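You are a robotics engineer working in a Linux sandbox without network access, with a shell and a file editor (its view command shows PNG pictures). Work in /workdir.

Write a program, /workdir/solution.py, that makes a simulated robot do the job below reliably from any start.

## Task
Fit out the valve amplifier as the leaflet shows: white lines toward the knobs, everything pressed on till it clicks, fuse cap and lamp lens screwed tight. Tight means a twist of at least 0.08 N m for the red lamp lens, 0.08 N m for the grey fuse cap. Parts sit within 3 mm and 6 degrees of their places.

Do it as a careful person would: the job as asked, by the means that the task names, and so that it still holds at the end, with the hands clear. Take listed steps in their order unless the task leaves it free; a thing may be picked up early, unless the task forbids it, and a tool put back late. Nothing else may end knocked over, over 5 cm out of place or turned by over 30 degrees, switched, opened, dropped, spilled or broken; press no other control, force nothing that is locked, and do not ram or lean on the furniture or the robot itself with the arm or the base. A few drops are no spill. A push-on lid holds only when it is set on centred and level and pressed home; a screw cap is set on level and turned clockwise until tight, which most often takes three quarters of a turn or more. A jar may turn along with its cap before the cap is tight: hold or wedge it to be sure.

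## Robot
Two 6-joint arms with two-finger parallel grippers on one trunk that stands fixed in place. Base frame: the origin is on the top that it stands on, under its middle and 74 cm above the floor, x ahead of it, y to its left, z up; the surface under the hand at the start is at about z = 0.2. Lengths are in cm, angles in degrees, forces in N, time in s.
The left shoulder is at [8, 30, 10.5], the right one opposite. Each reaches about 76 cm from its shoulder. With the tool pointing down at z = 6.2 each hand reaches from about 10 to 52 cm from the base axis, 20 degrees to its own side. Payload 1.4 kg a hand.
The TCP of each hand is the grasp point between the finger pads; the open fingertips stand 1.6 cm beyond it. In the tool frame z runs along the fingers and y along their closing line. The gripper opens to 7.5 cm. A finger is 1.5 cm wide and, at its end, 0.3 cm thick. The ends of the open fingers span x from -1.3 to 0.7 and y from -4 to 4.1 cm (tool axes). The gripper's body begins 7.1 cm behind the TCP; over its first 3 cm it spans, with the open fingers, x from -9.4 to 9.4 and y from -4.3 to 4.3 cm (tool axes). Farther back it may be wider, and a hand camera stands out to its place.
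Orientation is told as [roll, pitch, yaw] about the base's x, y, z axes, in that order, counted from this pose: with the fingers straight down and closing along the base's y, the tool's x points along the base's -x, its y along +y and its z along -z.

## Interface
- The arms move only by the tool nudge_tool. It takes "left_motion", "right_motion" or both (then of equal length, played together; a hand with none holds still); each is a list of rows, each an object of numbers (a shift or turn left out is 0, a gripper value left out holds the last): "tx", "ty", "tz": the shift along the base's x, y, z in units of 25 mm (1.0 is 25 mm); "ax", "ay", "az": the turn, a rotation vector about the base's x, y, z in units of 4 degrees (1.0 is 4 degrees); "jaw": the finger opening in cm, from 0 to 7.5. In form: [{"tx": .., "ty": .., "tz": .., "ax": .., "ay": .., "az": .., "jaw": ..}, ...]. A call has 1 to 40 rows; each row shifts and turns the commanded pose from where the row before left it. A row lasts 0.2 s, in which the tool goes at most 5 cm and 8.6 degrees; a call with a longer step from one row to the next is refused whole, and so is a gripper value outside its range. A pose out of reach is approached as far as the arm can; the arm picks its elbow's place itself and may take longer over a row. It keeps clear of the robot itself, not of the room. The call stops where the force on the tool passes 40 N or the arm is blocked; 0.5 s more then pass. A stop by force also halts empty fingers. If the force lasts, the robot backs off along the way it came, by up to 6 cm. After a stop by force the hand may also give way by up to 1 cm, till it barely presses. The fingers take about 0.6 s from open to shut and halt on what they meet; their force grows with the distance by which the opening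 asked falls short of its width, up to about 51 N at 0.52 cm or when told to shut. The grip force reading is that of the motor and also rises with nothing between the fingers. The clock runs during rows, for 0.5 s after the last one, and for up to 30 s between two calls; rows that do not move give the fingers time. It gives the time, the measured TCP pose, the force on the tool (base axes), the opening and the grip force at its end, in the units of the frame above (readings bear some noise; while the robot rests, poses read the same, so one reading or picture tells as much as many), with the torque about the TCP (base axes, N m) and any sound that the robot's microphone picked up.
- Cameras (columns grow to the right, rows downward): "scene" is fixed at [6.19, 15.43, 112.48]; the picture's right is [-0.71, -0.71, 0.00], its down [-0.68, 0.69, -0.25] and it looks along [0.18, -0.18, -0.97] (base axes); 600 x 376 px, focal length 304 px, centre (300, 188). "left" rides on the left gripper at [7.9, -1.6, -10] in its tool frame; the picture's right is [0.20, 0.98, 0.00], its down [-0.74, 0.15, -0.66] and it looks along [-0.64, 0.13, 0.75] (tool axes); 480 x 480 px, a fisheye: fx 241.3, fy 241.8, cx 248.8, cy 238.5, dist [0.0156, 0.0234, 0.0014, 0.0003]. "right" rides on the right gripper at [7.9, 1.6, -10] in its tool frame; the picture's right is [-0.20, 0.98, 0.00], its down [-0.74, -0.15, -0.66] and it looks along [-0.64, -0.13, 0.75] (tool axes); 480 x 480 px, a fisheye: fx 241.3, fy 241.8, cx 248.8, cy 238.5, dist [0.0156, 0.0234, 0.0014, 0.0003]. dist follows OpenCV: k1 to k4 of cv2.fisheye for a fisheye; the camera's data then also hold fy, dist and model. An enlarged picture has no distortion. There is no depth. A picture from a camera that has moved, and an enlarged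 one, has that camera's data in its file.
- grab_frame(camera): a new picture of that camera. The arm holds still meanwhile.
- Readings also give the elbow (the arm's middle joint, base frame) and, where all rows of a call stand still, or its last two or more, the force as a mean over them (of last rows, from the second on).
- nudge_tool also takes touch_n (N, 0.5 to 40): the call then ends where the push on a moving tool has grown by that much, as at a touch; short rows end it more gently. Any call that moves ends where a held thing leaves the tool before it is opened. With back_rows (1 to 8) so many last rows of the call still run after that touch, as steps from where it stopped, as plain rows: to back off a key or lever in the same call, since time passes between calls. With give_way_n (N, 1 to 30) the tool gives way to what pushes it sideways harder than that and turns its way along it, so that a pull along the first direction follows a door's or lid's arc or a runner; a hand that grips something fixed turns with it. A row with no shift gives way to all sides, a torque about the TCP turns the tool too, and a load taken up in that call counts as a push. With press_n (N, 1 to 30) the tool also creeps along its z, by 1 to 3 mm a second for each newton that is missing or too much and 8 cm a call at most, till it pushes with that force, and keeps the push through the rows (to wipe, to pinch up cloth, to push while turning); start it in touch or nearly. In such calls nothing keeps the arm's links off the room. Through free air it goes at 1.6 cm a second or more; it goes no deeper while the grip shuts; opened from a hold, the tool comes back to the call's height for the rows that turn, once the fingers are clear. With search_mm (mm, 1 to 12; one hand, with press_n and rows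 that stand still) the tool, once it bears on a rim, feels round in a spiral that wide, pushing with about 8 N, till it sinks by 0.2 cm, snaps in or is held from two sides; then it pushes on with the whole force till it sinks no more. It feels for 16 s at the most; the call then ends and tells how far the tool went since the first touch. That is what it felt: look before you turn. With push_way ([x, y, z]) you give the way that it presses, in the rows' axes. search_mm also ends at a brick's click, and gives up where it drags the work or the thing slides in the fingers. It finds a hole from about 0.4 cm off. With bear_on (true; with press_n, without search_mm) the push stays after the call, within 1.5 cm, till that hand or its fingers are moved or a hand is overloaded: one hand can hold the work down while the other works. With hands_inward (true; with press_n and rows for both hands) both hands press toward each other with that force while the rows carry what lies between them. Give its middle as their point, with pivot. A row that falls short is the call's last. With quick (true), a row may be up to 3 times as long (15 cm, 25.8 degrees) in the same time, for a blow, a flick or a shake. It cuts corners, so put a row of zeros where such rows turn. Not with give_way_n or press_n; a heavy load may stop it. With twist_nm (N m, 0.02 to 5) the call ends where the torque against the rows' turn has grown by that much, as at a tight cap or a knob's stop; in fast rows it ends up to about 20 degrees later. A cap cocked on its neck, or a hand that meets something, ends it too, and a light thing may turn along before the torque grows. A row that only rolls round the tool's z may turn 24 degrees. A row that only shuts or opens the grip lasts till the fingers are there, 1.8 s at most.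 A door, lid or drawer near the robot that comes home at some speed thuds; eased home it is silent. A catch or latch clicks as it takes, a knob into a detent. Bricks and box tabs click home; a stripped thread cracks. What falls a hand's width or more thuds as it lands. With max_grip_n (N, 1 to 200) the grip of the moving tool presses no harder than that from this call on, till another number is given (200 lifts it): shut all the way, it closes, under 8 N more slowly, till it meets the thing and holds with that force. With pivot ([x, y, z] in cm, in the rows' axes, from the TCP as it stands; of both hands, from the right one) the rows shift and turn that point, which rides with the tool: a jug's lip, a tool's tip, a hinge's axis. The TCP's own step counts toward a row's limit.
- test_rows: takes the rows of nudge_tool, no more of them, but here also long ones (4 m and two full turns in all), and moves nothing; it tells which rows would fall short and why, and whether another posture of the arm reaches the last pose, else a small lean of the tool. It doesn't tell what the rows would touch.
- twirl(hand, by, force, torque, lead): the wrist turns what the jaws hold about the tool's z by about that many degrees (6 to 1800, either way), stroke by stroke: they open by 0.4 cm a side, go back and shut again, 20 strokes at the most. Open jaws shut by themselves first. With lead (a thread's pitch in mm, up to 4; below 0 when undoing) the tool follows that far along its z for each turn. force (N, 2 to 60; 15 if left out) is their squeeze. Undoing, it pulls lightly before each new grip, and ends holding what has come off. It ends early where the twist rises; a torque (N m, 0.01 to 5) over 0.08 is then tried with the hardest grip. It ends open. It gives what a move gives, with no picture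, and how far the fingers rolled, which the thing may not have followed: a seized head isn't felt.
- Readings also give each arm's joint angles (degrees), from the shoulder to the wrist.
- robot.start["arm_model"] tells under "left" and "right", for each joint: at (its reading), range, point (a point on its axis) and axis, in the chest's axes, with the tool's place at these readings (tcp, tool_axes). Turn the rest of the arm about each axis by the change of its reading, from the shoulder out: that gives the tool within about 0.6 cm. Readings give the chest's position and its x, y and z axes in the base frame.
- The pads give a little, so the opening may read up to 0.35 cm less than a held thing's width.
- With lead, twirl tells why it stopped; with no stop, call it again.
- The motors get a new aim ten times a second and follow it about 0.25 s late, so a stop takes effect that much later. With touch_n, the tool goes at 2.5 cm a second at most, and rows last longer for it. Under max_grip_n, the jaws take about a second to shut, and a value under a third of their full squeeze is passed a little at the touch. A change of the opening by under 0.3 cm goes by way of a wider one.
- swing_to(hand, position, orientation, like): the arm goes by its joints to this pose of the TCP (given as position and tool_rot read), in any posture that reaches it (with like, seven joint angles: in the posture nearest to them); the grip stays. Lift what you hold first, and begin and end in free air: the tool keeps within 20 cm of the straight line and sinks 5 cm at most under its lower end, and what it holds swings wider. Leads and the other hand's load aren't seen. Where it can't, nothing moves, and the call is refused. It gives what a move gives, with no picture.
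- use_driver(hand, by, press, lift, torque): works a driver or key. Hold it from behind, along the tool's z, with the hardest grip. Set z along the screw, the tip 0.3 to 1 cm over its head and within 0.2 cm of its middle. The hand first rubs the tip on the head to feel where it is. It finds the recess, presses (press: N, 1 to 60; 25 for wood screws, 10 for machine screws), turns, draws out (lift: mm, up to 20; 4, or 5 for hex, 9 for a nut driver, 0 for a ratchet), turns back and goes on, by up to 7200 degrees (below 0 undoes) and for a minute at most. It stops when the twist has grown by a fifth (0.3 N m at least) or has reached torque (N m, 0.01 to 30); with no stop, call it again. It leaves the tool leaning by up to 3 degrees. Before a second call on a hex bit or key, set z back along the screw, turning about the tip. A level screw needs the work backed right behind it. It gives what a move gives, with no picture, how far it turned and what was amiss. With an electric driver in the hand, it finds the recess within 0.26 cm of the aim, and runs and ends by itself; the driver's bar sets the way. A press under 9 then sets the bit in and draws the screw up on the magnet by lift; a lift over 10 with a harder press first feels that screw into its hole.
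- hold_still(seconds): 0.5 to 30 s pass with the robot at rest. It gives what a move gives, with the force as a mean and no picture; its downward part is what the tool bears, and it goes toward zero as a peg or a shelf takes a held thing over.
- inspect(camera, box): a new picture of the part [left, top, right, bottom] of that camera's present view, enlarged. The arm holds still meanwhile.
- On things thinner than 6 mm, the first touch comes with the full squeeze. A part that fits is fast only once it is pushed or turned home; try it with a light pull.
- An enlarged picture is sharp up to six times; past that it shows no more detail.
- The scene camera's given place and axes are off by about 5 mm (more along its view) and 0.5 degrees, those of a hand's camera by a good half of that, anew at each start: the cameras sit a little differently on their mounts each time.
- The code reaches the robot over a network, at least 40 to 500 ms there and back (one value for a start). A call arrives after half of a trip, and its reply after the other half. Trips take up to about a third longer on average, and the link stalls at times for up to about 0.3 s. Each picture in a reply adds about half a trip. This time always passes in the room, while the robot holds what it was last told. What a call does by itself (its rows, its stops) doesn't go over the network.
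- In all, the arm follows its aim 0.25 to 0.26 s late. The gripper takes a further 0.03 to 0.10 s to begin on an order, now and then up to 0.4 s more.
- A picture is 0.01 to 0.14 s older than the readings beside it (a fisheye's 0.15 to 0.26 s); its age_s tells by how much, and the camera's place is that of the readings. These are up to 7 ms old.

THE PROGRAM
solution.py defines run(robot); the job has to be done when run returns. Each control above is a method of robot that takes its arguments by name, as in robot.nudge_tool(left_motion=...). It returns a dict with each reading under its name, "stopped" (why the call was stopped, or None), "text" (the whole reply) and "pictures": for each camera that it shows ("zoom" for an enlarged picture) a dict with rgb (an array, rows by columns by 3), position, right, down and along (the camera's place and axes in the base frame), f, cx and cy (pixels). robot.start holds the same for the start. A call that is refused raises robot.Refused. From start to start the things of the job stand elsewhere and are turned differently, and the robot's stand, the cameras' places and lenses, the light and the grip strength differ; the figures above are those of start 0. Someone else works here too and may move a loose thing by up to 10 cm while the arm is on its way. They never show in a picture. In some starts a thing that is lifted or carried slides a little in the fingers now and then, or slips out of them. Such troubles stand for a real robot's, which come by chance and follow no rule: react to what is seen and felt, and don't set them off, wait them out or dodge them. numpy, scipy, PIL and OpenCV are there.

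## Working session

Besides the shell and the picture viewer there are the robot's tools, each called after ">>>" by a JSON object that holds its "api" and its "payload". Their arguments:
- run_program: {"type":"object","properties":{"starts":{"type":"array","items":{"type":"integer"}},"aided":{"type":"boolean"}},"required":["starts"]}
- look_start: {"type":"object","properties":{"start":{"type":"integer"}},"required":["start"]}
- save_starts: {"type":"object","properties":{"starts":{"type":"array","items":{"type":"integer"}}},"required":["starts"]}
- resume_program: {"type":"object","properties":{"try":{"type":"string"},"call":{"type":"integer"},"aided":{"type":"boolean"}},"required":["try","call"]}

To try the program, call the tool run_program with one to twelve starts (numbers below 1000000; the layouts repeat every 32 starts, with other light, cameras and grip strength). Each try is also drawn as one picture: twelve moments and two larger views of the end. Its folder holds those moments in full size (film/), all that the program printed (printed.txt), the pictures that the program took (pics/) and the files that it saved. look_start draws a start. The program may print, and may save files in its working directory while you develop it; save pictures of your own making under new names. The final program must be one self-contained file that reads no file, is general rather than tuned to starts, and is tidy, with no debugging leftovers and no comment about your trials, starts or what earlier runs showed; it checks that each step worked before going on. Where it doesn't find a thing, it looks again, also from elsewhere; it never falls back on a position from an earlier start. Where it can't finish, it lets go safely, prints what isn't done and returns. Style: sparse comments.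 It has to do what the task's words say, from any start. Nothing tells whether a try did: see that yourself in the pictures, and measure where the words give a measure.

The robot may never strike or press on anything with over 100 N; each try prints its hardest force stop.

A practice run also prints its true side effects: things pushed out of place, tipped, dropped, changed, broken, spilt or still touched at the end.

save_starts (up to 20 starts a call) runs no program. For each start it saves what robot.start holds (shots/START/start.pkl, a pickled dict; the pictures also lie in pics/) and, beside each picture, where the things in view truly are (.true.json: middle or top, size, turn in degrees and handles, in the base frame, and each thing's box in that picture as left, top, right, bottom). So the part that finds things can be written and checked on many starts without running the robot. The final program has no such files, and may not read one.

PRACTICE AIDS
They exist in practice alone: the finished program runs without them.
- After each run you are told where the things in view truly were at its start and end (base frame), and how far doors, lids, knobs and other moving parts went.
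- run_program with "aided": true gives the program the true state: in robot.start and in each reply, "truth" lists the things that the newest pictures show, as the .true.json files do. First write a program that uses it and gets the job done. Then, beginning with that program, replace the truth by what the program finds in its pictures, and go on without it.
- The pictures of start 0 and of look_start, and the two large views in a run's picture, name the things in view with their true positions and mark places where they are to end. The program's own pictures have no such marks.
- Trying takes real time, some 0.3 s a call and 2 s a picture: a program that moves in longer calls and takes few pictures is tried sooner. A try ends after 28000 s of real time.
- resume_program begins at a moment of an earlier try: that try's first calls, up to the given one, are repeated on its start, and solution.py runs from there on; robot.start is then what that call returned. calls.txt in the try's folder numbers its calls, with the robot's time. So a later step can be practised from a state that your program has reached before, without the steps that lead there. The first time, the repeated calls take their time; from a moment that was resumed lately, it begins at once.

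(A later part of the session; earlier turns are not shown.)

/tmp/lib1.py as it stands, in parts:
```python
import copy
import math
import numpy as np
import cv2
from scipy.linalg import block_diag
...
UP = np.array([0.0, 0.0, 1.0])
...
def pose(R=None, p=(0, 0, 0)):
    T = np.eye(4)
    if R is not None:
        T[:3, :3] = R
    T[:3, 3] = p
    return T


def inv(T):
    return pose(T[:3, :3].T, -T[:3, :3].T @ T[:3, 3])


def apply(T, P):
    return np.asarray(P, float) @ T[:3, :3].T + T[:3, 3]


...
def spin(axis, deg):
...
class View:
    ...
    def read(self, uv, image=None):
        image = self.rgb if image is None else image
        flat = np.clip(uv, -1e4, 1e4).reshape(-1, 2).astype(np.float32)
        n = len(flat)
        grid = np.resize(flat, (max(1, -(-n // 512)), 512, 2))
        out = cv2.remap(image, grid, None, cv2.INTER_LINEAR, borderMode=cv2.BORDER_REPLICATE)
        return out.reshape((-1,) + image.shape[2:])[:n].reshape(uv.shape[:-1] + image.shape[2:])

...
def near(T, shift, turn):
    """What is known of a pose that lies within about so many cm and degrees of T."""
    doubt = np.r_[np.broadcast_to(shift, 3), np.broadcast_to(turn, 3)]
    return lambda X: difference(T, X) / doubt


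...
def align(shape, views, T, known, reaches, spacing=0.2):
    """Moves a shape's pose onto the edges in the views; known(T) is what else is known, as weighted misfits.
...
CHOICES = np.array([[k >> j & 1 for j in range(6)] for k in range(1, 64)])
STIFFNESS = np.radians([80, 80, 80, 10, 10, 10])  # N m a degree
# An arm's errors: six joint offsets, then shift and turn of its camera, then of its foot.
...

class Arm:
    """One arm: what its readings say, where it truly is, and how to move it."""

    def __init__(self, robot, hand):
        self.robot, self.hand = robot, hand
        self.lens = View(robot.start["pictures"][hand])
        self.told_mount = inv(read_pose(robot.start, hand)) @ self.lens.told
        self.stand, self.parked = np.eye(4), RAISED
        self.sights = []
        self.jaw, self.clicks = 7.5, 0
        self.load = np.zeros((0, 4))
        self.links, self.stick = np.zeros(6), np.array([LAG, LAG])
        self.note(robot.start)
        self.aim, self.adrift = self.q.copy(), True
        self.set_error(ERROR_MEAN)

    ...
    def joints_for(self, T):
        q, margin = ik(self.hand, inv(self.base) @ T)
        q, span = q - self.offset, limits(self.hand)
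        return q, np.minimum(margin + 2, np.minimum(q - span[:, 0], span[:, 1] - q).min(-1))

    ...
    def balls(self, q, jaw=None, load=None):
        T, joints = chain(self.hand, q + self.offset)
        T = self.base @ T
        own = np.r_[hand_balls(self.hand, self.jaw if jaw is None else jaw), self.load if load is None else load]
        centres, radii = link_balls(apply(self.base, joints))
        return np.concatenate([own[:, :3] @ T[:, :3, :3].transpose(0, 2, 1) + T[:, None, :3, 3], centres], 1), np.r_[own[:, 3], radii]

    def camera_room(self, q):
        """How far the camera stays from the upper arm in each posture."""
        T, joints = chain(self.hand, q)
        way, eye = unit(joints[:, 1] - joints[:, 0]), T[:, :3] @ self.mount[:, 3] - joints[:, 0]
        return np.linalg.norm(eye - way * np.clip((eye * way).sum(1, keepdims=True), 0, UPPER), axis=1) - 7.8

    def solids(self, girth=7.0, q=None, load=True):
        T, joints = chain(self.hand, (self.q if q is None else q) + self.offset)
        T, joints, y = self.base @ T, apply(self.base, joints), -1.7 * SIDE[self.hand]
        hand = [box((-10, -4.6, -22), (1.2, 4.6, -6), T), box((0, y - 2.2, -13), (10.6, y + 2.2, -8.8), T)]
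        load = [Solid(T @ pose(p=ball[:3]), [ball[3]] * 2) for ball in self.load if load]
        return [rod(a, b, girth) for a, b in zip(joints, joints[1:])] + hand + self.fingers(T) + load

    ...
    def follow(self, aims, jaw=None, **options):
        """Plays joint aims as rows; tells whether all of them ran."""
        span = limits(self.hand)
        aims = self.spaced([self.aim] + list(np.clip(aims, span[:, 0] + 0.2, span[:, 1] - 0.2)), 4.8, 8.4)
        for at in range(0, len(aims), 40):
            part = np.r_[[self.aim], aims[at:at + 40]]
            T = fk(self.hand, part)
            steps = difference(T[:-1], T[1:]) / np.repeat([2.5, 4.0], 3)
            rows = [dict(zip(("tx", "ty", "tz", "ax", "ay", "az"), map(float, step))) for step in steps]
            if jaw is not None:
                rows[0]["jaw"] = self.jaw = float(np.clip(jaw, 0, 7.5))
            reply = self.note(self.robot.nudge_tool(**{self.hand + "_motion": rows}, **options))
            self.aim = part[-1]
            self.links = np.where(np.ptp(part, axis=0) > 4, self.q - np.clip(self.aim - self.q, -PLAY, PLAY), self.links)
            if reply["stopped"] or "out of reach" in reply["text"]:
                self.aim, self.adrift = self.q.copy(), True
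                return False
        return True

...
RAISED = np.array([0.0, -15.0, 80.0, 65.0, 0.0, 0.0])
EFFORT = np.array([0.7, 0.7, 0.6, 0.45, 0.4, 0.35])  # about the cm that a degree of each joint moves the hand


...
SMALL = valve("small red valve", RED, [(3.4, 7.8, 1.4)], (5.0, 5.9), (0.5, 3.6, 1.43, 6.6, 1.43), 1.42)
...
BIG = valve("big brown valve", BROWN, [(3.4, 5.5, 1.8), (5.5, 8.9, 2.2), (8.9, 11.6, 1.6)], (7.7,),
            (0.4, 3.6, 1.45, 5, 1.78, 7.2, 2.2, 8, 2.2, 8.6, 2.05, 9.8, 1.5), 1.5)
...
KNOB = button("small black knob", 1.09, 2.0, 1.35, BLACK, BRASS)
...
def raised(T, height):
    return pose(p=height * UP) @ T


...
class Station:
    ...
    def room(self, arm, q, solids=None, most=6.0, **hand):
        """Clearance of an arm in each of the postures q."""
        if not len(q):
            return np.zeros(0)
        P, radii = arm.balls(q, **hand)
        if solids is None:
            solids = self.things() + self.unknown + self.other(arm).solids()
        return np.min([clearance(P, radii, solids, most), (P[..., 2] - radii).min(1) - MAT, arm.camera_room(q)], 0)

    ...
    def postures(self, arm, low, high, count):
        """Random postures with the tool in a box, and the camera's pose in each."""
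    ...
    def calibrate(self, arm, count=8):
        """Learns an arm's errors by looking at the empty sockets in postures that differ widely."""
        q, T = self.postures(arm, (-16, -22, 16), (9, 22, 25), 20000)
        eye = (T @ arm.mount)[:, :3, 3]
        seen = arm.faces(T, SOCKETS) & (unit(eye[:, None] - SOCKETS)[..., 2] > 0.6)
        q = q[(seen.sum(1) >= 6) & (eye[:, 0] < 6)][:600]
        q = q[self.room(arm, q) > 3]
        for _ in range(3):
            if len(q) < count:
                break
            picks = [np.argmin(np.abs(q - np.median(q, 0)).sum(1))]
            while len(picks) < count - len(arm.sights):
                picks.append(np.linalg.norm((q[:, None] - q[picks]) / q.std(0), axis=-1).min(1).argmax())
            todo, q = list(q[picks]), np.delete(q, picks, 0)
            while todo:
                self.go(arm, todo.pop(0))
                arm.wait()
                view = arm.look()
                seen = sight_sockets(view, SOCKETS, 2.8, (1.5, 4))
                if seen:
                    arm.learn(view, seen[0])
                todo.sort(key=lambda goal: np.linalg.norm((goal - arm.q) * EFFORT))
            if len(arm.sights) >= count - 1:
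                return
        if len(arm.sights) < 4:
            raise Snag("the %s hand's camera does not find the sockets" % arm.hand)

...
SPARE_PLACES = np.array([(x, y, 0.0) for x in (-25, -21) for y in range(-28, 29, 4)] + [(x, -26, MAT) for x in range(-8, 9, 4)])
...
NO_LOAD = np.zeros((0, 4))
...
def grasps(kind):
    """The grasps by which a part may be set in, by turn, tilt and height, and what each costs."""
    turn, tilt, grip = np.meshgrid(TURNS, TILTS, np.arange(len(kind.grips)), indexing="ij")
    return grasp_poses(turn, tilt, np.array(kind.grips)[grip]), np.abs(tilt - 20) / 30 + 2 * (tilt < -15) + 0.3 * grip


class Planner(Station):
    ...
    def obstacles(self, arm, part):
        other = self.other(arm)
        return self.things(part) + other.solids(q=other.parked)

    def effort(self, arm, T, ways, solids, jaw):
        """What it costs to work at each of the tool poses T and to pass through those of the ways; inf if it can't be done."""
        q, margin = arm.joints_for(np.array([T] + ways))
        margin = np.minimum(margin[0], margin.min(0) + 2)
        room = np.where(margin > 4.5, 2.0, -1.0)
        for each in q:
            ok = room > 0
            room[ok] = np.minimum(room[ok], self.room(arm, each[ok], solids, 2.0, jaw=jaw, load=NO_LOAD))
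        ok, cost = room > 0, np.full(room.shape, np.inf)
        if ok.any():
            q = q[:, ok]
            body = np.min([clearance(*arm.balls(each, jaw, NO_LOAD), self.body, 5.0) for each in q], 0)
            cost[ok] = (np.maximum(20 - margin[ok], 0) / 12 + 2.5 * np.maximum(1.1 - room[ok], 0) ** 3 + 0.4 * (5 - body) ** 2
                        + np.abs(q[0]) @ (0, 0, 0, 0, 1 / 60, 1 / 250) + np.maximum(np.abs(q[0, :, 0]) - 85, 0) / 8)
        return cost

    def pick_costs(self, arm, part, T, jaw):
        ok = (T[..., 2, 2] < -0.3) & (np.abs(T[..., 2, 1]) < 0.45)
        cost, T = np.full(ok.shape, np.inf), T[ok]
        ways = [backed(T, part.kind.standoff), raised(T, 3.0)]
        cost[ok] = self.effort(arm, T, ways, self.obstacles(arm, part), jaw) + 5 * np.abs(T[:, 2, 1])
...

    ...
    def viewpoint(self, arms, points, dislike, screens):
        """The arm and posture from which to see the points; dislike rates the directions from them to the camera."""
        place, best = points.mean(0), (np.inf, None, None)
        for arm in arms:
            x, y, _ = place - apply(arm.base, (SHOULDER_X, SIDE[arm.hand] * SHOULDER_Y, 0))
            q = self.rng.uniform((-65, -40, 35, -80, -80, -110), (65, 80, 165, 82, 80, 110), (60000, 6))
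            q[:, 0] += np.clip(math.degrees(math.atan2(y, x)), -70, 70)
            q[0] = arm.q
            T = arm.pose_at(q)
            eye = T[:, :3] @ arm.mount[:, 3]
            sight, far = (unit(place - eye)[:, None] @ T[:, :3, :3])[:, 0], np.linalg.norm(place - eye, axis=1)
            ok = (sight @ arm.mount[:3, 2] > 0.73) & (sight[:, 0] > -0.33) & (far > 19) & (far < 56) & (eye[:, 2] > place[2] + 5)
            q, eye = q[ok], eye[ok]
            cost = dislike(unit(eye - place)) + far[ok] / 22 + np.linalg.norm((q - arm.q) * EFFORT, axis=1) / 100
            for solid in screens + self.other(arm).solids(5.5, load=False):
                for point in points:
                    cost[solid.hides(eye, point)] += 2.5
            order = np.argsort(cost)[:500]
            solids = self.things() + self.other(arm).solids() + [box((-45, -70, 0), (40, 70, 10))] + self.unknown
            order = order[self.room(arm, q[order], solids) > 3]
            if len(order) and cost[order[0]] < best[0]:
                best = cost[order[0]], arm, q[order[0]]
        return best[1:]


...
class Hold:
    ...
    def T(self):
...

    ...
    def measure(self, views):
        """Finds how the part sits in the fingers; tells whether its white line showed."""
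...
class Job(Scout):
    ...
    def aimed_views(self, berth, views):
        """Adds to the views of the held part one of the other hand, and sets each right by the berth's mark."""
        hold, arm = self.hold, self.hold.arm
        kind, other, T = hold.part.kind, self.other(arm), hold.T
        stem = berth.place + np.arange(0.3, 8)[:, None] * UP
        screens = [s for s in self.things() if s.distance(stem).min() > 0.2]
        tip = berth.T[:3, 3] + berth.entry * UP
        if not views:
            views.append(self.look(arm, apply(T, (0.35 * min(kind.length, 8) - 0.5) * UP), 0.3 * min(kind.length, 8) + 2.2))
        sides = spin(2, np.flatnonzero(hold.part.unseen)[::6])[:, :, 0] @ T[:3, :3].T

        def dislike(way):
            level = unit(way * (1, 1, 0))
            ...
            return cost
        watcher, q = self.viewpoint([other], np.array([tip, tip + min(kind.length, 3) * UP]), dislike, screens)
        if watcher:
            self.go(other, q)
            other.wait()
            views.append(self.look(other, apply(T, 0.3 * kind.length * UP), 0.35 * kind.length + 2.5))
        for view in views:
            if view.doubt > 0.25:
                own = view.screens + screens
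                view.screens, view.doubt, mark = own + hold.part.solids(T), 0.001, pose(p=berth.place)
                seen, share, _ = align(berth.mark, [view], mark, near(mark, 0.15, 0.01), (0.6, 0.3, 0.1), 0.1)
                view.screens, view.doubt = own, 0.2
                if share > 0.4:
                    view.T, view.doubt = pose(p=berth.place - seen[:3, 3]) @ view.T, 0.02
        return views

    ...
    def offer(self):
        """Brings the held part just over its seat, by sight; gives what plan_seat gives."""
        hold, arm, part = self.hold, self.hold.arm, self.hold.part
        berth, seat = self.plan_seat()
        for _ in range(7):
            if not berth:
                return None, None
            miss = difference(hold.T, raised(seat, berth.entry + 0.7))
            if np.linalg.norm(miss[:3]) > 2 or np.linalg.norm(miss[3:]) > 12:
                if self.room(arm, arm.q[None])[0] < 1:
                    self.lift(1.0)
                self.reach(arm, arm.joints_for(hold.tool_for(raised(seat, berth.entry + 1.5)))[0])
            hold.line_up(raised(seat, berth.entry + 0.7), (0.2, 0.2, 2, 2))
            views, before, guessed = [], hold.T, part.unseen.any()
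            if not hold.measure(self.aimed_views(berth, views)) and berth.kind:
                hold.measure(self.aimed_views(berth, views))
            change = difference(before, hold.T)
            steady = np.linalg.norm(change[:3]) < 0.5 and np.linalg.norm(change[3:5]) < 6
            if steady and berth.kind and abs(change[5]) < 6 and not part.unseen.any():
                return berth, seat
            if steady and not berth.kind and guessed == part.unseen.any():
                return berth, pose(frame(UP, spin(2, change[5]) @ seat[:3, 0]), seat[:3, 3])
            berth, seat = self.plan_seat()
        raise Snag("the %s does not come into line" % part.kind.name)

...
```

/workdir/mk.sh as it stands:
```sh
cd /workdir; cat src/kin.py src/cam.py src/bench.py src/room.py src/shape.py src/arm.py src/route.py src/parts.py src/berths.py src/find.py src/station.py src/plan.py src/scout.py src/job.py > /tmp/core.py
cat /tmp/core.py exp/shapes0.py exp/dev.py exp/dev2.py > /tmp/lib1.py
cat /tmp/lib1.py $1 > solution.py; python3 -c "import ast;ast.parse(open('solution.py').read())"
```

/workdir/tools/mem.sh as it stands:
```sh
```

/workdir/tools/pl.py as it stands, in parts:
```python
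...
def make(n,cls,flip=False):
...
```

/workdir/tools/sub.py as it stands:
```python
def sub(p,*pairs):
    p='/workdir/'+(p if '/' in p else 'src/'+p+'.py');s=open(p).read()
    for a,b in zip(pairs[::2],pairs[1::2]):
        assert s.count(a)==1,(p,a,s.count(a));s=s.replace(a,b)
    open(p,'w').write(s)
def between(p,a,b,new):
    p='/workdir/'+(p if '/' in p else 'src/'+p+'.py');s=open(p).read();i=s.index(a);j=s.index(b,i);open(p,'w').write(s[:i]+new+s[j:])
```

```bash
cd /workdir && cat exp/trace.py; echo ------; cat exp/dev2.py | head -80; echo -----; cat tools/lg.sh tools/ev.sh tools/all.sh tools/pl.py tools/pl2.py tools/hard.py tools/sv.py; ps aux | grep -c mem.sh; df -h /workdir | tail -1; du -sh runs
```

```text
YC={0: -7.5, 1: -12.5, 2: -2.5, 3: -12.5, 4: -12.5, 5: 2.5, 6: -22.5, 7: -2.5, 8: -2.5, 9: -22.5, 10: 2.5, 11: -7.5, 12: -2.5, 13: -22.5, 14: -12.5, 15: -22.5, 16: -2.5, 17: -7.5, 18: -2.5, 19: -22.5, 20: -2.5, 21: -7.5, 22: -32.5, 23:0, 24: 2.5, 25: -2.5, 26: -12.5, 27: -22.5, 28: -7.5, 29: -2.5, 30: -12.5, 31: -12.5}
SN=dict(zip([k.name for k in (CAPACITOR,SMALL,TALL,BIG,CAN,CAP,LENS,BIG_KNOB,KNOB,FUSE)],'C r T B can cap lens K k f'.split()))
def F(v,d=2): return '['+' '.join(('%.*f'%(d,x)).replace('0.','.',int(abs(x)<.995)) for x in np.ravel(v))+']'
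def D6(d): return F(d[:3])+F(d[3:],1)
def terr(k,T):
    c=apply(T,(0,0,k.length/2));L=[t for t in DEV.get('last') or [] if t['name'] in NAMES and NAMES[t['name']].name==k.name]
    if not L: return ''
    o=np.array([35,YC[DEV['start']%32],0]);t=min(L,key=lambda t:np.linalg.norm(t['centre']-o-c))
    s=' ERR'+F(c-(t['centre']-o),1)+' tilt%d/%d'%(round(math.degrees(math.acos(min(1,T[2,2])))),t.get('tilt') or 0)
    if k.line and T[2,2]>.9: s+=' yaw%.0f'%wrap(math.degrees(math.atan2(T[1,0],T[0,0]))-t['yaw']+90)
    return s
def where(k,T): return SN[k.name]+('?' if T is None else F(apply(T,(0,0,k.length/2)),1)+('' if T[2,2]>.9 else 'L%d'%math.degrees(math.atan2(T[1,2],T[0,2]))))
def gtxt(G): return 'turn%.0f tilt%.0f h%.1f'%(wrap(math.degrees(math.atan2(-G[0,1],G[1,1]))-180),math.degrees(math.atan2(-G[2,0],-G[2,2])),apply(G,PAD)[2])
def keep(tag,views,*a):
    if DEV.get('keep',True):
        with open('views.pkl','ab') as f: pickle.dump((DEV['n'],tag,[pack(v) for v in views],a,DEV.get('last')),f)
def hook(owner,name,before=None,after=None):
    f=owner[name] if isinstance(owner,dict) else getattr(owner,name)
    def g(*a,**kw):
        c=before(*a,**kw) if before else None
        r=f(*a,**kw)
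        if after: after(r,c,*a,**kw)
        return r
    owner.__setitem__(name,g) if isinstance(owner,dict) else setattr(owner,name,g)
KINDS=(CAPACITOR,SMALL,TALL,BIG,CAN,CAP,LENS,BIG_KNOB,KNOB,FUSE)
def _align(r,c,shape,views,T,known,reaches,spacing=.2):
    who=sys._getframe(2).f_code.co_name
    if who=='examine': return
    if who=='scrutinise': DEV['share']=r[1];return
    k=next((k for k in KINDS if k.shape is shape),None)
    if who in('aimed_views','register'): log('    reg',F(r[0][:3,3]-T[:3,3]),'%.2f'%r[1],'way',F(unit(views[0].eye-T[:3,3]),1));keep('reg',views,T,r);return
    log('   ',who,len(views),D6(difference(T,r[0])),'%.2f'%r[1],'sh',*[F(s) for s in r[2]],terr(k,r[0]));keep(who,views,k.name,T,r)
def _like(r,c,k,T,views,shifts):
    who=sys._getframe(2).f_code.co_name
    DEV['like']=r
def _scr(r,c,k,T,views,*a):
    who=sys._getframe(2).f_code.co_name
    log('   ',who,len(views),where(k,T) if who=='verify' else D6(difference(T,r[1])),'proof %.2f (%d/%d)'%(r[0],100*DEV['share'],100*DEV['like']),'sh',*[F(s) for s in r[2]],terr(k,r[1]));keep(who,views,k.name,T,r)
def _exam(r,c,k,T,views):
    DEV.setdefault('scores',{})[r[1].tobytes()]=r[0]
def _ident0(self,views,cells,fallen):
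    keep('identify',views,cells,fallen,self.arms[0].stand,list(DEV['truth'].values()),[(p.kind.name,p.T) for p in self.parts]);return [p for p in self.parts if p.T is None]
def _ident(r,c,self,*a):
    last=DEV.get('last');DEV['last']=list(DEV['truth'].values());o=[]
    for p in c:
        e='' if p.T is None else terr(p.kind,p.T)
        o.append(where(p.kind,p.T)+('' if p.T is None else '%.2f'%DEV['scores'].get(p.T.tobytes(),0))+(e if e and max(abs(float(x)) for x in e[5:e.index(']')].split())>.6 else ''))
    DEV['last']=last;log('  FOUND',*o)
def _insert(r,c,self):
    berth=c.berth
    if not berth: return
    if not berth.kind: return log('  RACKED',where(c.kind,c.T))
    if not c.kind.line and DEV.get('last'): self.overlook(c.middle,5)
    log('  IN',SN[c.kind.name],c.fitted)
    for t in DEV.get('last') or []:
        if t['name'] in NAMES and NAMES[t['name']].name==berth.kind.name:
            d=np.array(t['centre'])-[35,YC[DEV['start']%32],0]-apply(berth.T,(0,0,berth.kind.length/2))
            if np.linalg.norm(d)<2.5: log('  SEATED',SN[berth.kind.name],F(d,1),'yaw',wrap(t['yaw']+90) if berth.kind.line else '','tilt',t.get('tilt'),'fitted',c.fitted)
def trace():
    G=globals()
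    hook(G,'align',after=_align);hook(G,'likeness',after=_like);hook(G,'examine',after=_exam);hook(G,'scrutinise',after=_scr)
    hook(Scout,'identify',_ident0,_ident)
    hook(Station,'survey',lambda s,*a:DEV['truth'].clear(),lambda r,c,s,cells,v:log('  survey',len(cells),len(r)))
    hook(Station,'calibrate',None,lambda r,c,s,arm:log('cal',arm.hand,len(arm.sights)))
    hook(Scout,'study',lambda s,p:log(' study',where(p.kind,p.T)))
    hook(Part,'find_line',None,lambda r,c,p,v,T:p.kind.line and log('    line',r[1],'%.1f'%wrap(rotvec((inv(T)@r[0])[:3,:3])[2]),'unseen',p.unseen.sum(),terr(p.kind,r[0]).split(' ')[-1]))
    hook(Job,'plan',None,lambda r,c,s,p:DEV.__setitem__('plan','%.1f%s'%(r[0][0],' RELAY' if r[1] else '')))
    hook(Job,'pick',lambda s,p,arm,G,jaw:log(' pick',where(p.kind,p.T),arm.hand,gtxt(G),'jaw+%.1f'%(jaw-2*p.kind.radius),'cost',DEV['plan']))
    hook(Job,'grip',None,lambda r,c,s,arm,*a:log('  grip',arm.gap,bool(r)))
    hook(Job,'put_down',lambda s,r:s.hold.part,lambda r,c,*a:log(' put down',where(c.kind,c.T)))
    hook(Job,'plan_seat',None,lambda r,c,s:log('  seat',r[0] and (r[0].name+F(r[0].place[:2],0)+'%.0f'%difference(r[0].T,r[1])[5]),gtxt(inv(s.hold.held))))
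    hook(Job,'press',lambda s,*a:DEV.__setitem__('press',[]),lambda r,c,*a:log('  press',r,*DEV['press']))
    def _push(r,c,arm,T,point,force=None):
        fr=sys._getframe(2).f_locals
        if 'height' in fr: DEV['press'].append('%s:%.2f'%('dip' if force is None else '%d'%-force[2],fr['height']()))
    hook(Arm,'push',None,_push);hook(Arm,'dip',None,_push)
    hook(Arm,'home_in',lambda *a:DEV['n'],lambda r,c,arm,T,pt,*a:r>1.9 and log('    home %d %.1f'%(DEV['n']-c,r),D6(difference(T@pose(p=pt),arm.tool@pose(p=pt))),F(arm.q,0)))
    hook(Arm,'sweep',None,lambda r,c,arm,q,f,**kw:kw and log('    stroke',r,5*int(np.abs(q-arm.q).sum(1).argmin()),'of',5*len(q)-5,kw['twist_nm'],arm.gap,'Mz',arm.reply[arm.hand+'_moment'][2]))
    hook(Job,'insert',lambda s:s.hold.part,_insert)
    def _rec(s,e):
        log(' SNAG',e,'@',*['%s:%d'%(f.name,f.lineno) for f in traceback.extract_tb(e.__traceback__) if f.name!='g'])
        DEV['snags']=DEV.get('snags',0)+1
        if DEV['snags']>MAXSNAG or os.path.exists('/tmp/stop'): raise Stuck('dev cap')
    hook(Job,'recover',_rec)
class Spy2(Spy):
    def __getattr__(self,k):
        f=Spy.__getattr__(self,k)
        def g(**kw):
            r=f(**kw)
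            for t in (r.get('truth') or []) if r['pictures'] else []: DEV['truth'][(t['name'],)+tuple(np.round(np.array(t['centre'])))]=t
            return r
        return g
def snapshot(job,k):
    A=[{a:b for a,b in arm.__dict__.items() if a not in('robot','reply')} for arm in job.arms]
    P=[(p.T,p.fitted,p.berth and LEAFLET.index(p.berth),p.unseen) for p in job.parts]
    pickle.dump((k,DEV['n'],A,P,pack(job.scene)),open('state%02d.pkl'%k,'wb'))
def restore(job,path):
    k,DEV['n'],A,P,sc=pickle.load(open(path,'rb'));job.scene=unpack(sc);job.unknown=[]
    for arm,d in zip(job.arms,A): arm.__dict__.update(d)
    for p,(T,f,b,u) in zip(job.parts,P): p.T,p.fitted,p.berth,p.unseen=T,f,None if b is None else LEAFLET[b],u
    job.body=body_solids(job.arms[0].stand);job.fixed=chassis_solids()+bench_solids()+job.body;return k
def run(robot):
    DEV['start']=int(os.getcwd().split('start')[-1].split('_')[0]);trace();spy=Spy2(robot)
    if RESUME: spy.start=dict(robot.start,pictures=pickle.load(open('/workdir/shots/0/start.pkl','rb'))['pictures'])
    job=Job(spy);first=0;skip=set()
    for a in job.arms: a.lens=unpack(pack(a.lens))
    try:
        if RESUME: first=restore(job,RESUME)
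        else: job.prepare()
        for k,berth in enumerate(LEAFLET):
            if k<first or k not in STEPS or k in skip: continue
            log('STEP',k,SN[berth.kind.name],'cpu%.0f real%.0f'%(time.process_time(),time.time()-DEV['t0']))
            lens=[a.lens for a in job.arms]
            for a in job.arms: del a.lens
            if not job.hold: snapshot(job,k)
            for a,l in zip(job.arms,lens): a.lens=l
            DEV['snags']=0
            try: job.fit(berth)
            except (Snag,Stuck) as e:
                log('FAILED',k,e);job.withdraw();job.set_aside()
                if berth.kind is SMALL: skip.add(k+2)
            if os.path.exists('/tmp/stop') or time.time()-DEV['t0']>MAXREAL: break
    except Exception: log('CRASH',repr(sys.exc_info()[1]),*['%s:%d'%(f.name,f.lineno) for f in traceback.extract_tb(sys.exc_info()[2]) if f.name!='g'])
    job.finish();log('END',[SN[b.kind.name] for b in LEAFLET if not any(p.fitted and p.berth is b for p in job.parts)],'cpu%.0f real%.0f'%(time.process_time(),time.time()-DEV['t0']))
RESUME=None;STEPS=range(15);MAXSNAG=4;MAXREAL=4200
------

NAMES={'blue can capacitor':CAPACITOR,'small red valve':SMALL,'big brown valve':BIG,'tall black valve':TALL,'screening can':CAN,'big cream knob':BIG_KNOB,'small black knob':KNOB,'red lamp lens':LENS,'grey fuse cap':CAP,'white cartridge fuse':FUSE}
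def pack(v):
    d=dict(v.__dict__);d['screens']=[(x.T,x.half) for x in v.screens];d['rgb']=cv2.imencode('.png',v.rgb)[1].tobytes();return d
def unpack(d):
    v=View.__new__(View);v.__dict__.update(d);v.screens=[Solid(*x) for x in d.get('screens',[])]
    if isinstance(v.rgb,bytes): v.rgb=cv2.imdecode(np.frombuffer(v.rgb,np.uint8),1)
    return v
-----
sed -n "/${2:-.}/,/${3:-XXXX}/p" runs/$1/log.txt | sed -E 's/^\[([0-9]+) [0-9]+s p[0-9]+\]/\1/; s/ +/ /g; s/np.float64//g; s/([[ ])-?\.00?\b/\10/g; s/the commanded pose.*//' | cut -c1-${4:-260}
for r in "$@"; do echo "== $r"; grep -E "FOUND|SNAG|SEATED|FAILED|CRASH|END|TEXT|press False|put down|REFUSED" runs/$r/log.txt | grep -v "heard: snap'\]\|torque grew" | sed -E 's/^\[([0-9]+) [0-9]+s p[0-9]+\]/\1/; s/ +/ /g; s/-?\.00?\b/.0/g; s/(; )?the commanded pose.*//; s/TEXT nudge_tool//; s/out of reach, approached as far as the arm can//; s/\(the readings are from after the stop\)//' | grep -vE "SEATED \w+ \[\.0 \.0 (\.0|-\.3)\] yaw -?[012]?(\.0)? ?tilt 0 fitted True" | awk '/FOUND/{s=$1" FOUND";for(i=3;i<=NF;i++){if($i~/\?/)s=s" "$i; if($i~/^ERR/)s=s" "$(i-3)" "$(i-2)" "$(i-1)" "$i" "$(i+1)" "$(i+2)};print s;next}{print}' | cut -c1-${W:-150} | head -${N:-40}; done
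(OMP_NUM_THREADS=1 python3 $1 $(seq 0 15) > /tmp/a.txt 2>&1 &  OMP_NUM_THREADS=1 python3 $1 $(seq 16 22) $(seq 24 31) > /tmp/b.txt 2>&1; wait); cat /tmp/a.txt /tmp/b.txt
import sys;sys.path[:0]=['tools']
from sv import *
import lay
SN=dict(zip((CAPACITOR,SMALL,TALL,BIG,CAN,CAP,LENS,BIG_KNOB,KNOB,FUSE),'C r T B can cap lens K k f'.split()))
class R: pass
def make(n,cls,flip=False):
    r=R();r.start=pickle.load(open('shots/%d/start.pkl'%n,'rb'));st=cls(r);stand=pose(p=(-35,-YC[n],0));st.body=body_solids(stand);st.fixed=chassis_solids()+bench_solids()+st.body;st.unknown=[]
    for a in st.arms: a.stand=stand;a.set_error(np.zeros(18));a.q=a.links=a.aim=a.parked
    st.parts=[]
    for t in lay.load(n):
        if t['name'] in NAMES and 'cartr' not in t['name']:
            if flip and (t.get('tilt') or 0)>75: t['yaw']+=180
            k,T,_=tpose(t,YC[n]);p=Part(k);p.T=T;st.parts.append(p)
    p=Part(FUSE);p.T=pose(p=(-9.6,23,.2));st.parts.append(p);return st
if __name__=='__main__':
  for n in [int(a) for a in sys.argv[1:]] or YC:
    st=make(n,Planner);o=[];t=time.process_time()
    for b in LEAFLET:
        L=[(st.plan_grasp(p,b),p) for p in st.parts if p.kind is b.kind and not p.fitted]
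        if not L: p=Part(b.kind);st.parts.append(p)
        else:
            (c,arm,G,jaw),p=min(L,key=lambda x:x[0][0])
            if c>9 or (c>4.5 and p.upright): o.append('%s%s(%.0f,%.0f)%.1f'%(SN[b.kind],'' if p.upright else 'L%d'%math.degrees(math.atan2(p.T[1,2],p.T[0,2])),*p.middle[:2],c))
        p.T=b.T;p.fitted=True
        if b.hold=='screw':
            try: a,T=st.plan_strokes(p,b);o.append('[%s%d t%d]'%(a.hand[0],5*len(T)-5,round(math.degrees(math.acos(-T[0,2,2])))))
            except Snag: o.append('[NO]')
    print(n,YC[n],'%.0fs'%(time.process_time()-t),*o,flush=True)
import sys;sys.path[:0]=['tools']
from pl import *
for n in [int(a) for a in sys.argv[1:]] or YC:
    st=make(n,Job);o=[];t=time.process_time()
    for p in st.parts:
        if p.upright: p.unseen[:]=False
    for b in LEAFLET:
        L=[(st.weigh(p,b),st.plan(p),p)[1:] for p in st.parts if p.kind is b.kind and not p.fitted]
        if not L: p=Part(b.kind);st.parts.append(p)
        else:
            ((c,arm,G,jaw),r),p=min(L,key=lambda x:x[0][0][0])
            if c>(20 if b.kind.line else 8): o.append('%s%s(%.0f,%.0f)%.0f%s'%(SN[b.kind],'' if p.upright else 'L%d'%math.degrees(math.atan2(p.T[1,2],p.T[0,2])),*p.middle[:2],c,'R' if r else ''))
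        p.T=b.T;p.fitted=True
    print(n,'%.0fs'%(time.process_time()-t),*o,flush=True)
import sys;sys.path[:0]=['tools']
from pl import *
CASES=((2,'k',14,-12),(4,'k',14,-16),(18,'lens',14,0),(6,'k',-22,-1),(11,'can',-20,-20),(3,'T',18,25),(17,'C',12,38),(5,'C',-2,40))
def setup(n,name,x,y):
    st=make(n,Job);p=min((p for p in st.parts if SN[p.kind]==name),key=lambda p:np.hypot(*(p.middle[:2]-(x,y))))
    for b in LEAFLET:
        L=[e for e in st.parts if e.kind is b.kind and not e.fitted and e is not p]
        if b.kind is p.kind and not L: break
        if L: L[0].T=b.T;L[0].fitted=True
    return st,p,b
if __name__=='__main__':
  for n,name,x,y in CASES:
    st,p,b=setup(n,name,x,y);k=p.kind;print(n,name,p.middle.round(1),p.T[:3,2].round(2),'yc',YC[n])
    H=[k.grips[0],k.length-.3,k.length] if p.upright else np.linspace(.15,.98,9)*k.length
    turn,tilt,h=np.meshgrid(np.arange(-180,180,5.),np.arange(-80,81,5.) if p.upright else np.arange(-160,161,5.),H,indexing='ij');T=p.T@grasp_poses(turn,tilt,h)
    for arm in st.arms:
        q,m=arm.joints_for(T);ok=(m>2)&(T[...,2,2]<-.15)&(abs(T[...,2,1])<.75);S=st.obstacles(arm,p)
        if not ok.any(): continue
        P,r=arm.balls(q[ok],2*k.radius+.7);d=np.array([s.distance(P.reshape(-1,3)).reshape(len(P),-1)-r for s in S]+[P[...,2]-r-.2]);c=np.minimum(d.min((0,2)),arm.camera_room(q[ok]));i=c.argmax();a,j=np.unravel_index(d[:,i].argmin(),d[:,i].shape)
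        print('   ',arm.hand,'room %.2f'%c[i],'n>0',(c>0).sum(),'turn',turn[ok][i],'tilt',tilt[ok][i],'h %.1f'%h[ok][i],'lean %.2f'%T[ok][i,2,1],'m %.0f'%m[ok][i],'ball',j,S[a].T[:3,3].round() if a<len(S) else 'table')
import sys,glob;sys.path[:0]=['/tmp','tools']
from lib1 import *
from mont import mont
from yc import YC
def tpose(t,yc):
    k=NAMES[t['name']];tilt=t.get('tilt') or 0
    R=spin(2,t['yaw']-90) if tilt<30 else spin(2,t['yaw']-90)@spin(1,tilt)
    return k,pose(R,np.array(t['centre'])-[35,yc,0]-R[:,2]*k.length/2),tilt
def load(run,f='data'):
    d=pickle.load(open(run+'/'+f+'.pkl','rb'));n=int(run.split('start')[1]);yc=YC[n%32]
    return [unpack(v) for v in d['views']],[tpose(t,yc) for t in d['truth'] if t['name'] in NAMES],d
def load_old(run):
    d=pickle.load(open(run+'/data2.pkl','rb'));yc=d['yc'];V=[]
    for s in d['survey']:
        v=unpack(s[1]);v.screens=chassis_solids()+bench_solids()+body_solids(pose(p=(-35,-yc,0)));v.doubt=.3 if s[0]=='scene' else .12
        for h in SIDE:
            J=chain(h,s[2][h])[1]-[35,yc,0];v.screens+=[rod(a,b,5) for a,b in zip(J[:2],J[1:])]
        V.append(v)
    return V,[tpose(t,yc) for t in d['truth'] if t['name'] in NAMES],d
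def all_sets():
    for r in sorted(glob.glob('runs/015_*/data2.pkl')): yield (r[5:-10],)+load_old(r[:-10])
    for r in ['runs/019_start%d'%n for n in (32,33,34,35)]: yield (r[5:],)+load(r)
    for r in sorted(glob.glob('runs/*/survey.pkl')): yield (r[5:-11],)+load(r[:-11],'survey')
KINDS=(CAPACITOR,SMALL,TALL,BIG,CAN,CAP,LENS,BIG_KNOB,KNOB,FUSE);KN={k.name:k for k in KINDS};SN=dict(zip(KINDS,'C r T B can cap lens K k f'.split()))
def records(run,tags=None):
    with open(run+'/views.pkl','rb') as f:
        while True:
            try: r=pickle.load(f)
            except (EOFError,pickle.UnpicklingError): return
            if tags is None or r[1] in tags: yield r
def ycof(run): return YC[int(run.split('start')[1].split('_')[0])%32]
def mid(k,T): return apply(T,(0,0,k.length/2))
def tdist(k,T,truth,yc):
    L=[mid(k,T)-(np.array(t['centre'])-[35,yc,0]) for t in truth or [] if NAMES.get(t['name']) is k]
    return min(L,key=np.linalg.norm) if L else np.ones(3)*99
2
/dev/vda        252G  4.6G   77G   6% /
2.9G	runs
```

View /workdir/start0/pics/000_scene.png

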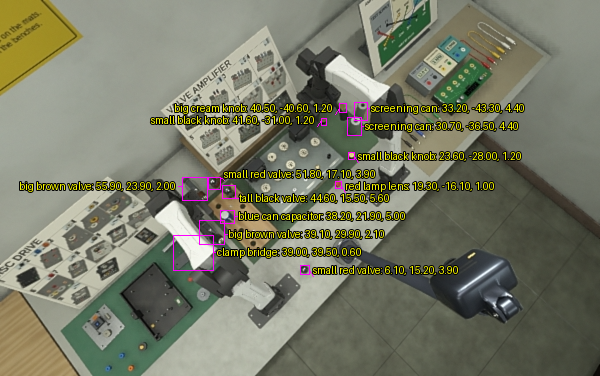

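```bash
cd /workdir && pkill -f mem.sh; cat exp/dev.py; N=14 W=220 sh tools/ev.sh 024_start0 024_start13; grep -n -B8 -m1 "no clear way" runs/024_start0/log.txt | cut -c1-220;  grep -n -B8 -m1 "no clear way" runs/024_start13/log.txt | cut -c1-220; ls runs/024_start0; sed -n 1,3p runs/024_start0/calls.txt | cut -c1-400
```

```text
import time, pickle, builtins, os, sys, traceback
np.set_printoptions(precision=2,suppress=True,linewidth=220)
def log(*a):
    with open('log.txt','a') as f: builtins.print('[%d %.0fs p%d]'%(DEV['n'],DEV['clock'],DEV['pics']),*a,file=f)
DEV={'n':0,'clock':0,'pics':0,'truth':{},'t0':time.time()}
class Spy:
    def __init__(self,robot):
        self.r=robot;self.start=robot.start;self.Refused=robot.Refused
        DEV['last']=robot.start.get('truth')
    def __getattr__(self,k):
        def f(**kw):
            DEV['n']+=1
            try: r=getattr(self.r,k)(**kw)
            except self.Refused as e: log('REFUSED',k,e);raise
            DEV['clock']=r.get('clock',DEV['clock']);DEV['pics']+=len(r['pictures'])
            if r['pictures']: DEV['last']=r.get('truth')
            else:
                x=[l for l in r['text'].split('\n') if not l.startswith(('clock','left_','right_','chest')) and 'joints allow' not in l and 'stops so far' not in l]
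                if x or r['stopped']: log('  TEXT',k,r['stopped'],x)
            return r
        return f
== 024_start0
109 FOUND
293 press False dip:0.90 2:0.94 3:0.93 4:0.91 4:0.89
307 press False dip:0.98 2:0.98 3:0.96 4:0.94 4:0.94
321 press False dip:0.97 2:1.0 3:0.97 4:0.96 4:0.96
335 press False dip:1.0 2:1.01 3:1.0 4:0.99 4:0.99
337 SNAG the small red valve does not go on @ fit:2045 insert:1936
350 press False dip:1.0 2:1.0 3:0.99 4:0.98 4:0.97
363 press False dip:1.0 2:1.02 3:1.02 4:1.01 4:1.0
378 press False dip:0.92 2:0.94 3:0.94 4:0.94 4:0.94
509 put down B[-25.2 .6 1.9]L-148
519  None ["right hand : row 2 (row 2: the arm would meet the robot's body; short by 1.0 cm and 1.0 degrees)"]
520  None ["right hand : row 2 (row 2: the arm would meet the robot's body; short by 0.3 cm and 1.0 degrees)"]
520 SNAG the right arm was stopped @ fit:2043 fetch:2005 pick:1777 home_in:814 pulse:796
532  None ["right hand : row 4 (row 4: the arm would meet the robot's body; short by 0.7 cm and 0.0 degrees)"]
== 024_start13
120 FOUND B[19.3 26.9 2.1]L1650.0 ERR[-.2 .7 .1] B? f?
150 SEATED C [.0 -.4 .0] yaw -1.0 tilt 0 fitted True
195 SEATED C [.0 -.4 .0] yaw 0.0 tilt 0 fitted True
217 put down r[-25.3 16.2 1.5]L28
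247 SEATED r [.2 -.3 .0] yaw -3.0 tilt 0 fitted True
266 put down r[-25.2 16.3 1.6]L-150
278  None ["right hand : row 1 (row 1: the arm would meet the robot's body; short by 1.4 cm and 3.0 degrees)"]
278 SNAG the right arm was stopped @ fit:2043 fetch:2005 pick:1777 home_in:814 pulse:796
280 SNAG no clear way for the arm @ fit:2043 fetch:2001 study:1690 park:1289 go:1285 route:904
280 SNAG no clear way for the arm @ fit:2043 fetch:2001 study:1690 park:1289 go:1285 route:904
296 SNAG no clear way for the arm @ fit:2045 insert:1928 offer:1888 reach:1435 go:1285 route:904
297 SNAG no clear way for the arm @ fit:2045 insert:1928 offer:1888 reach:1435 go:1285 route:904
297 FAILED 3 dev cap
297 CRASH NoWay('no clear way for the arm') run:2255 set_aside:2082 insert:1928 offer:1888 reach:1435 go:1285 route:904
212-[522 770s p115]  study B[-24.8 .8 1.8]L-148
213-[526 782s p117]     study 2 [.01 .03 -.27][.2 -.4 -.0] proof 0.17 (54/24) sh [.01 -.01 -.04] [-.13 .21 .05]  ERR[.0 .0 -.2] tilt84/84
214-[526 782s p117]     line False 0.0 unseen 217 tilt84/84
215-[526 782s p117]  pick B[-24.8 .8 1.8]L-148 right turn-170 tilt50 h7.7 jaw+2.4 cost 10.6
216-[530 795s p118]     pick 1 [-.00 -.01 -.08][-.4 .6 -.1] proof 0.13 (50/23) sh [-.17 .21 .03]  ERR[.0 .0 -.2] tilt83/84
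217-[532 798s p118]   TEXT nudge_tool None ["right hand out of reach, approached as far as the arm can: row 4 (row 4: the arm would meet the robot's body; short by 0.7 cm and 0.0 degrees)"]
218-[540 807s p118]   grip 4.2 True
219-[541 808s p118]   seat the rack[-10 29]-80 turn-168 tilt50 h7.7
220:[541 808s p118]  SNAG no clear way for the arm @ fit:2045 insert:1928 offer:1888 reach:1435 go:1285 route:904
87-[266 487s p76]  study r[-25.2 16.3 1.6]L-150
88-[271 500s p78]     study 2 [.23 .16 -.35][-.2 .3 -.0] proof 0.13 (44/38) sh [.01 .02 -.04] [-.15 -.23 .03]  ERR[-.2 .0 -.2] tilt90/91
89-[271 500s p78]     line True -161.1 unseen 0 tilt90/91
90-[271 500s p78]  pick r[-24.9 16.4 1.3]L-150 right turn-10 tilt65 h5.9 jaw+2.4 cost 7.0
91-[275 521s p79]     pick 1 [-.01 .01 -.02][-.1 .3 .2] proof 0.18 (54/26) sh [-.27 .50 .28]  ERR[-.3 .1 -.2] tilt90/91
92-[278 526s p79]   TEXT nudge_tool None ["right hand out of reach, approached as far as the arm can: row 1 (row 1: the arm would meet the robot's body; short by 1.4 cm and 3.0 degrees)"]
93-[278 526s p79]  SNAG the right arm was stopped @ fit:2043 fetch:2005 pick:1777 home_in:814 pulse:796
94-[280 529s p79]  study r[-24.9 16.4 1.3]L-150
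95:[280 529s p79]  SNAG no clear way for the arm @ fit:2043 fetch:2001 study:1690 park:1289 go:1285 route:904
calls.txt
film
film.png
log.txt
pics
printed.txt
solution.py
state00.pkl
state01.pkl
state02.pkl
state03.pkl
state04.pkl
state05.pkl
state06.pkl
views.pkl
1 0.8 s swing_to
2 4.9 s nudge_tool
3 5.7 s swing_to
```

```bash
cd /workdir && cp src/route.py /tmp/route_old.py && cat > src/route.py <<'EOF'


RAISED = np.array([0.0, -15.0, 80.0, 65.0, 0.0, 0.0])


class NoWay(Snag):
    """No clear path was found."""


class Tree:
    """Postures that are known to be joined to one end of a route."""

    def __init__(self, root):
        self.nodes, self.parents = root[None], np.array([-1])

    def grow(self, vias, clear):
        first = apart(vias[:, None], self.nodes).argmin(1)
        at = self.nodes[first]
        q = at[:, None] + np.arange(1, 7)[:, None] * ((vias - at) * 1.3 / np.maximum(apart(at, vias), 7.8)[:, None])[:, None]
        steps = clear(q.reshape(-1, 6)).reshape(-1, 6).cumprod(1).sum(1)
        went = np.flatnonzero(steps)
        self.nodes, self.parents = np.r_[self.nodes, q[went, steps[went] - 1]], np.r_[self.parents, first[went]]
        return np.arange(len(self.nodes) - len(went), len(self.nodes))

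    def back(self, node):
        return [] if node < 0 else [self.nodes[node]] + self.back(self.parents[node])


def route(start, goal, room_at, rng):
    """A joint path that keeps clear of everything; room_at gives the clearance of postures."""
    ends, care = np.array([start, goal]), 1.0
    tight = room_at(ends) - 0.25

    def clear(q):
        return room_at(q) >= np.minimum((tight + 0.12 * care * apart(q[:, None], ends)).min(1), 1 + 2 * care)

    def free(a, b):
        q = np.linspace(a, b, int(apart(a, b) / 1.3) + 2)[1:-1]
        return clear(q[2::4]).all() and clear(q[::4]).all() and clear(q[1::2]).all()

    def shortened(path):
        for k in range(len(path) - 1, 1, -1):
            if free(path[0], path[k]):
                return [path[0]] + shortened(path[k:])
        return path if len(path) < 3 else [path[0]] + shortened(path[1:])

    def lifted(q, share):
        return q + (RAISED - q) * share * np.array([0, 1, 1, 1, 0.7, 0])

    if free(start, goal):
        return [start, goal]
    for share in (0.25, 0.5, 0.75, 1.0):
        path = [start, lifted(start, share), lifted(goal, share), goal]
        if all(free(path[k], path[k + 1]) for k in (1, 0, 2)):
            return shortened(path)
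    trees = Tree(start), Tree(goal)
    for turn in range(240):
        care = min(1.0, 1.25 - turn / 200)
        tree, other = trees[turn % 2], trees[1 - turn % 2]
        vias = np.r_[lifted(start + (goal - start) * rng.uniform(-0.1, 1.1, (14, 6)), rng.uniform(0, 1, (14, 1))),
                     rng.choice(tree.nodes, 16)] + rng.normal(0, 14, (30, 6))
        new = tree.grow(np.clip(vias, (-140, -50, 28, -85, -85, -115), (140, 110, 170, 85, 85, 115)), clear)
        gaps = apart(tree.nodes[new, None], other.nodes)
        for k in rng.permutation(len(new))[:3]:
            if free(tree.nodes[new[k]], other.nodes[gaps[k].argmin()]):
                path = tree.back(new[k])[::-1] + other.back(gaps[k].argmin())
                return shortened(path[::-1] if turn % 2 else path)
    raise NoWay("no clear way for the arm")
EOF
cat > /tmp/e.py <<'EOF'
import sys;sys.path[:0]=['/workdir/tools']
from sub import *
sub('arm','''STIFFNESS = np.radians''','''EFFORT = np.array([0.7, 0.7, 0.6, 0.45, 0.4, 0.35])  # about the cm that a degree of each joint moves the hand
STIFFNESS = np.radians''',
'''class Arm:''','''def apart(a, b):
    """Distance between postures, about as the hand moves."""
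    return np.linalg.norm((b - a) * EFFORT, axis=-1)


class Arm:''',
'''        self.sights = []
''','''        self.sights, self.barred = [], np.zeros((0, 6))
''',
'''    def solids(self, girth''','''    def leeway(self, q):
        """The most room that postures can have, going by those in which the arm was kept off the robot's body."""
        return 0.6 * apart(q[:, None], self.barred).min(1, initial=20)

    def solids(self, girth''',
'''            if reply["stopped"] or "out of reach" in reply["text"]:
''','''            if "would meet" in reply["text"]:
                rows = [int(row) for row in re.findall(r"row (\\d+)", reply["text"])] or [-1]
                self.barred = np.r_[self.barred, part[np.minimum(rows, len(part) - 1)]]
            if reply["stopped"] or "out of reach" in reply["text"]:
''')
sub('kin','import math\n','import math\nimport re\n')
sub('station','arm.camera_room(q)], 0)','arm.camera_room(q), arm.leeway(q)], 0)',
 'np.linalg.norm((goal - arm.q) * EFFORT)','apart(goal, arm.q)')
sub('plan','np.linalg.norm((q - arm.q) * EFFORT, axis=1)','apart(q, arm.q)',
 'self.body, 5.0) for each in q], 0)','self.body, 5.0) for each in q] + [arm.leeway(q[0]) - 2], 0)')
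sub('job','np.arange(0.3, 8)[:, None]','np.arange(8)[:, None]',
'own = view.screens + screens','own = view.screens[len(self.fixed):] + screens',
'''                seen, share, _ = align(berth.mark, [view], mark, near(mark, 0.15, 0.01), (0.6, 0.3, 0.1), 0.1)
''','''                aside, reach = (0.15, 0.6) if berth.kind else (0.4, 1.0)
                seen, share, _ = align(berth.mark, [view], mark, near(mark, (aside, aside, 0.15), 0.01), (reach, 0.3, 0.1), 0.1)
''',
'''            if not hold.measure(self.aimed_views(berth, views)) and berth.kind:
''','''            lined = hold.measure(self.aimed_views(berth, views))
            if berth.kind and not lined or sum(view.doubt < 0.1 for view in views) < (1 if berth.kind else 2):
''')
EOF
python3 /tmp/e.py; grep -h -o "TEXT.*" runs/0*/log.txt | grep -i "meet\|reach" | sed -E 's/[0-9.]+/N/g' | sort | uniq -c | sort -rn | cut -c1-330 | head -12
cat > tools/rt.py <<'EOF'
import sys;sys.path[:0]=['tools']
from pl import *
import lib1
old=dict(vars(lib1));exec(open('/tmp/route_old.py').read(),old)
for n in [int(a) for a in sys.argv[1:]]:
    st=make(n,Job);rng=np.random.default_rng(n);o={'old':[],'new':[]}
    for p in st.parts:
        if p.kind not in (BIG,SMALL,KNOB): continue
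        if p.kind is not KNOB: p.T=pose(spin(2,rng.uniform(0,360))@spin(1,-90),SPARE_PLACES[rng.integers(30)]+p.kind.radius*UP)
        arm=st.arms[rng.integers(2)];G=grasps(p.kind)[0].reshape(-1,4,4);c=st.pick_costs(arm,p,p.T@G,2*p.kind.radius+2.4)
        ok=np.flatnonzero((c<12)&(c>3))
        if not len(ok): continue
        g=G[rng.choice(ok)];q=arm.joints_for(raised(p.T@g,3))[0];arm.load=np.c_[apply(inv(g),p.kind.balls[:,:3]),p.kind.balls[:,3]];arm.jaw=3
        S=st.obstacles(arm,p)
        for name,f in (('old',old['route']),('new',route)):
            t=time.process_time()
            try: P=np.array(f(q,RAISED,lambda v:st.room(arm,v,S),rng));r='%d'%apart(P[1:],P[:-1]).sum()
            except Exception as e: r='NO' if 'no clear' in str(e) else repr(e)
            o[name].append('%s/%.1f'%(r,time.process_time()-t))
        arm.load=NO_LOAD
    print(n,*[a+'>'+b for a,b in zip(o['old'],o['new']) if a.split('/')[0]!=b.split('/')[0] or 'NO' in b],flush=True)
EOF
sh mk.sh exp/trace.py; time sh tools/all.sh tools/rt.py | awk 'NF>1'
```

```text
     36 TEXT nudge_tool None ["left hand out of reach, approached as far as the arm can: row N (row N: the arm would meet the robot's body; short by N cm and N degrees)"]
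     23 TEXT nudge_tool None ["right hand out of reach, approached as far as the arm can: row N (row N: the arm would meet the robot's body; short by N cm and N degrees)"]
      3 TEXT nudge_tool None ["right hand out of reach, approached as far as the arm can: row N (row N: the arm can't take that pose from this posture; short by N cm and N degrees)"]
      1 TEXT nudge_tool None ['right hand out of reach, approached as far as the arm can: row N (row N: joint N at its end (N is at the shoulder); short by N cm and N degrees)', "right joints allow a turn about the tool's z of: [N, -N]"]
      1 TEXT nudge_tool None ['left hand out of reach, approached as far as the arm can: row N (row N: joint N at its end (N is at the shoulder); short by N cm and N degrees)', 'stops so far: N, the hardest at N N']
1 57/0.5>54/0.0
5 87/0.1>78/0.0
7 67/0.1>59/0.1
8 98/0.0>92/0.0
10 72/0.2>71/0.1
12 61/0.2>64/0.1
16 73/0.4>79/0.1
17 92/0.0>72/0.0
21 62/0.6>60/0.1
25 58/0.1>51/0.0
31 60/0.3>65/0.1
real	0m3.338s
user	0m6.185s
sys	0m0.134s
```

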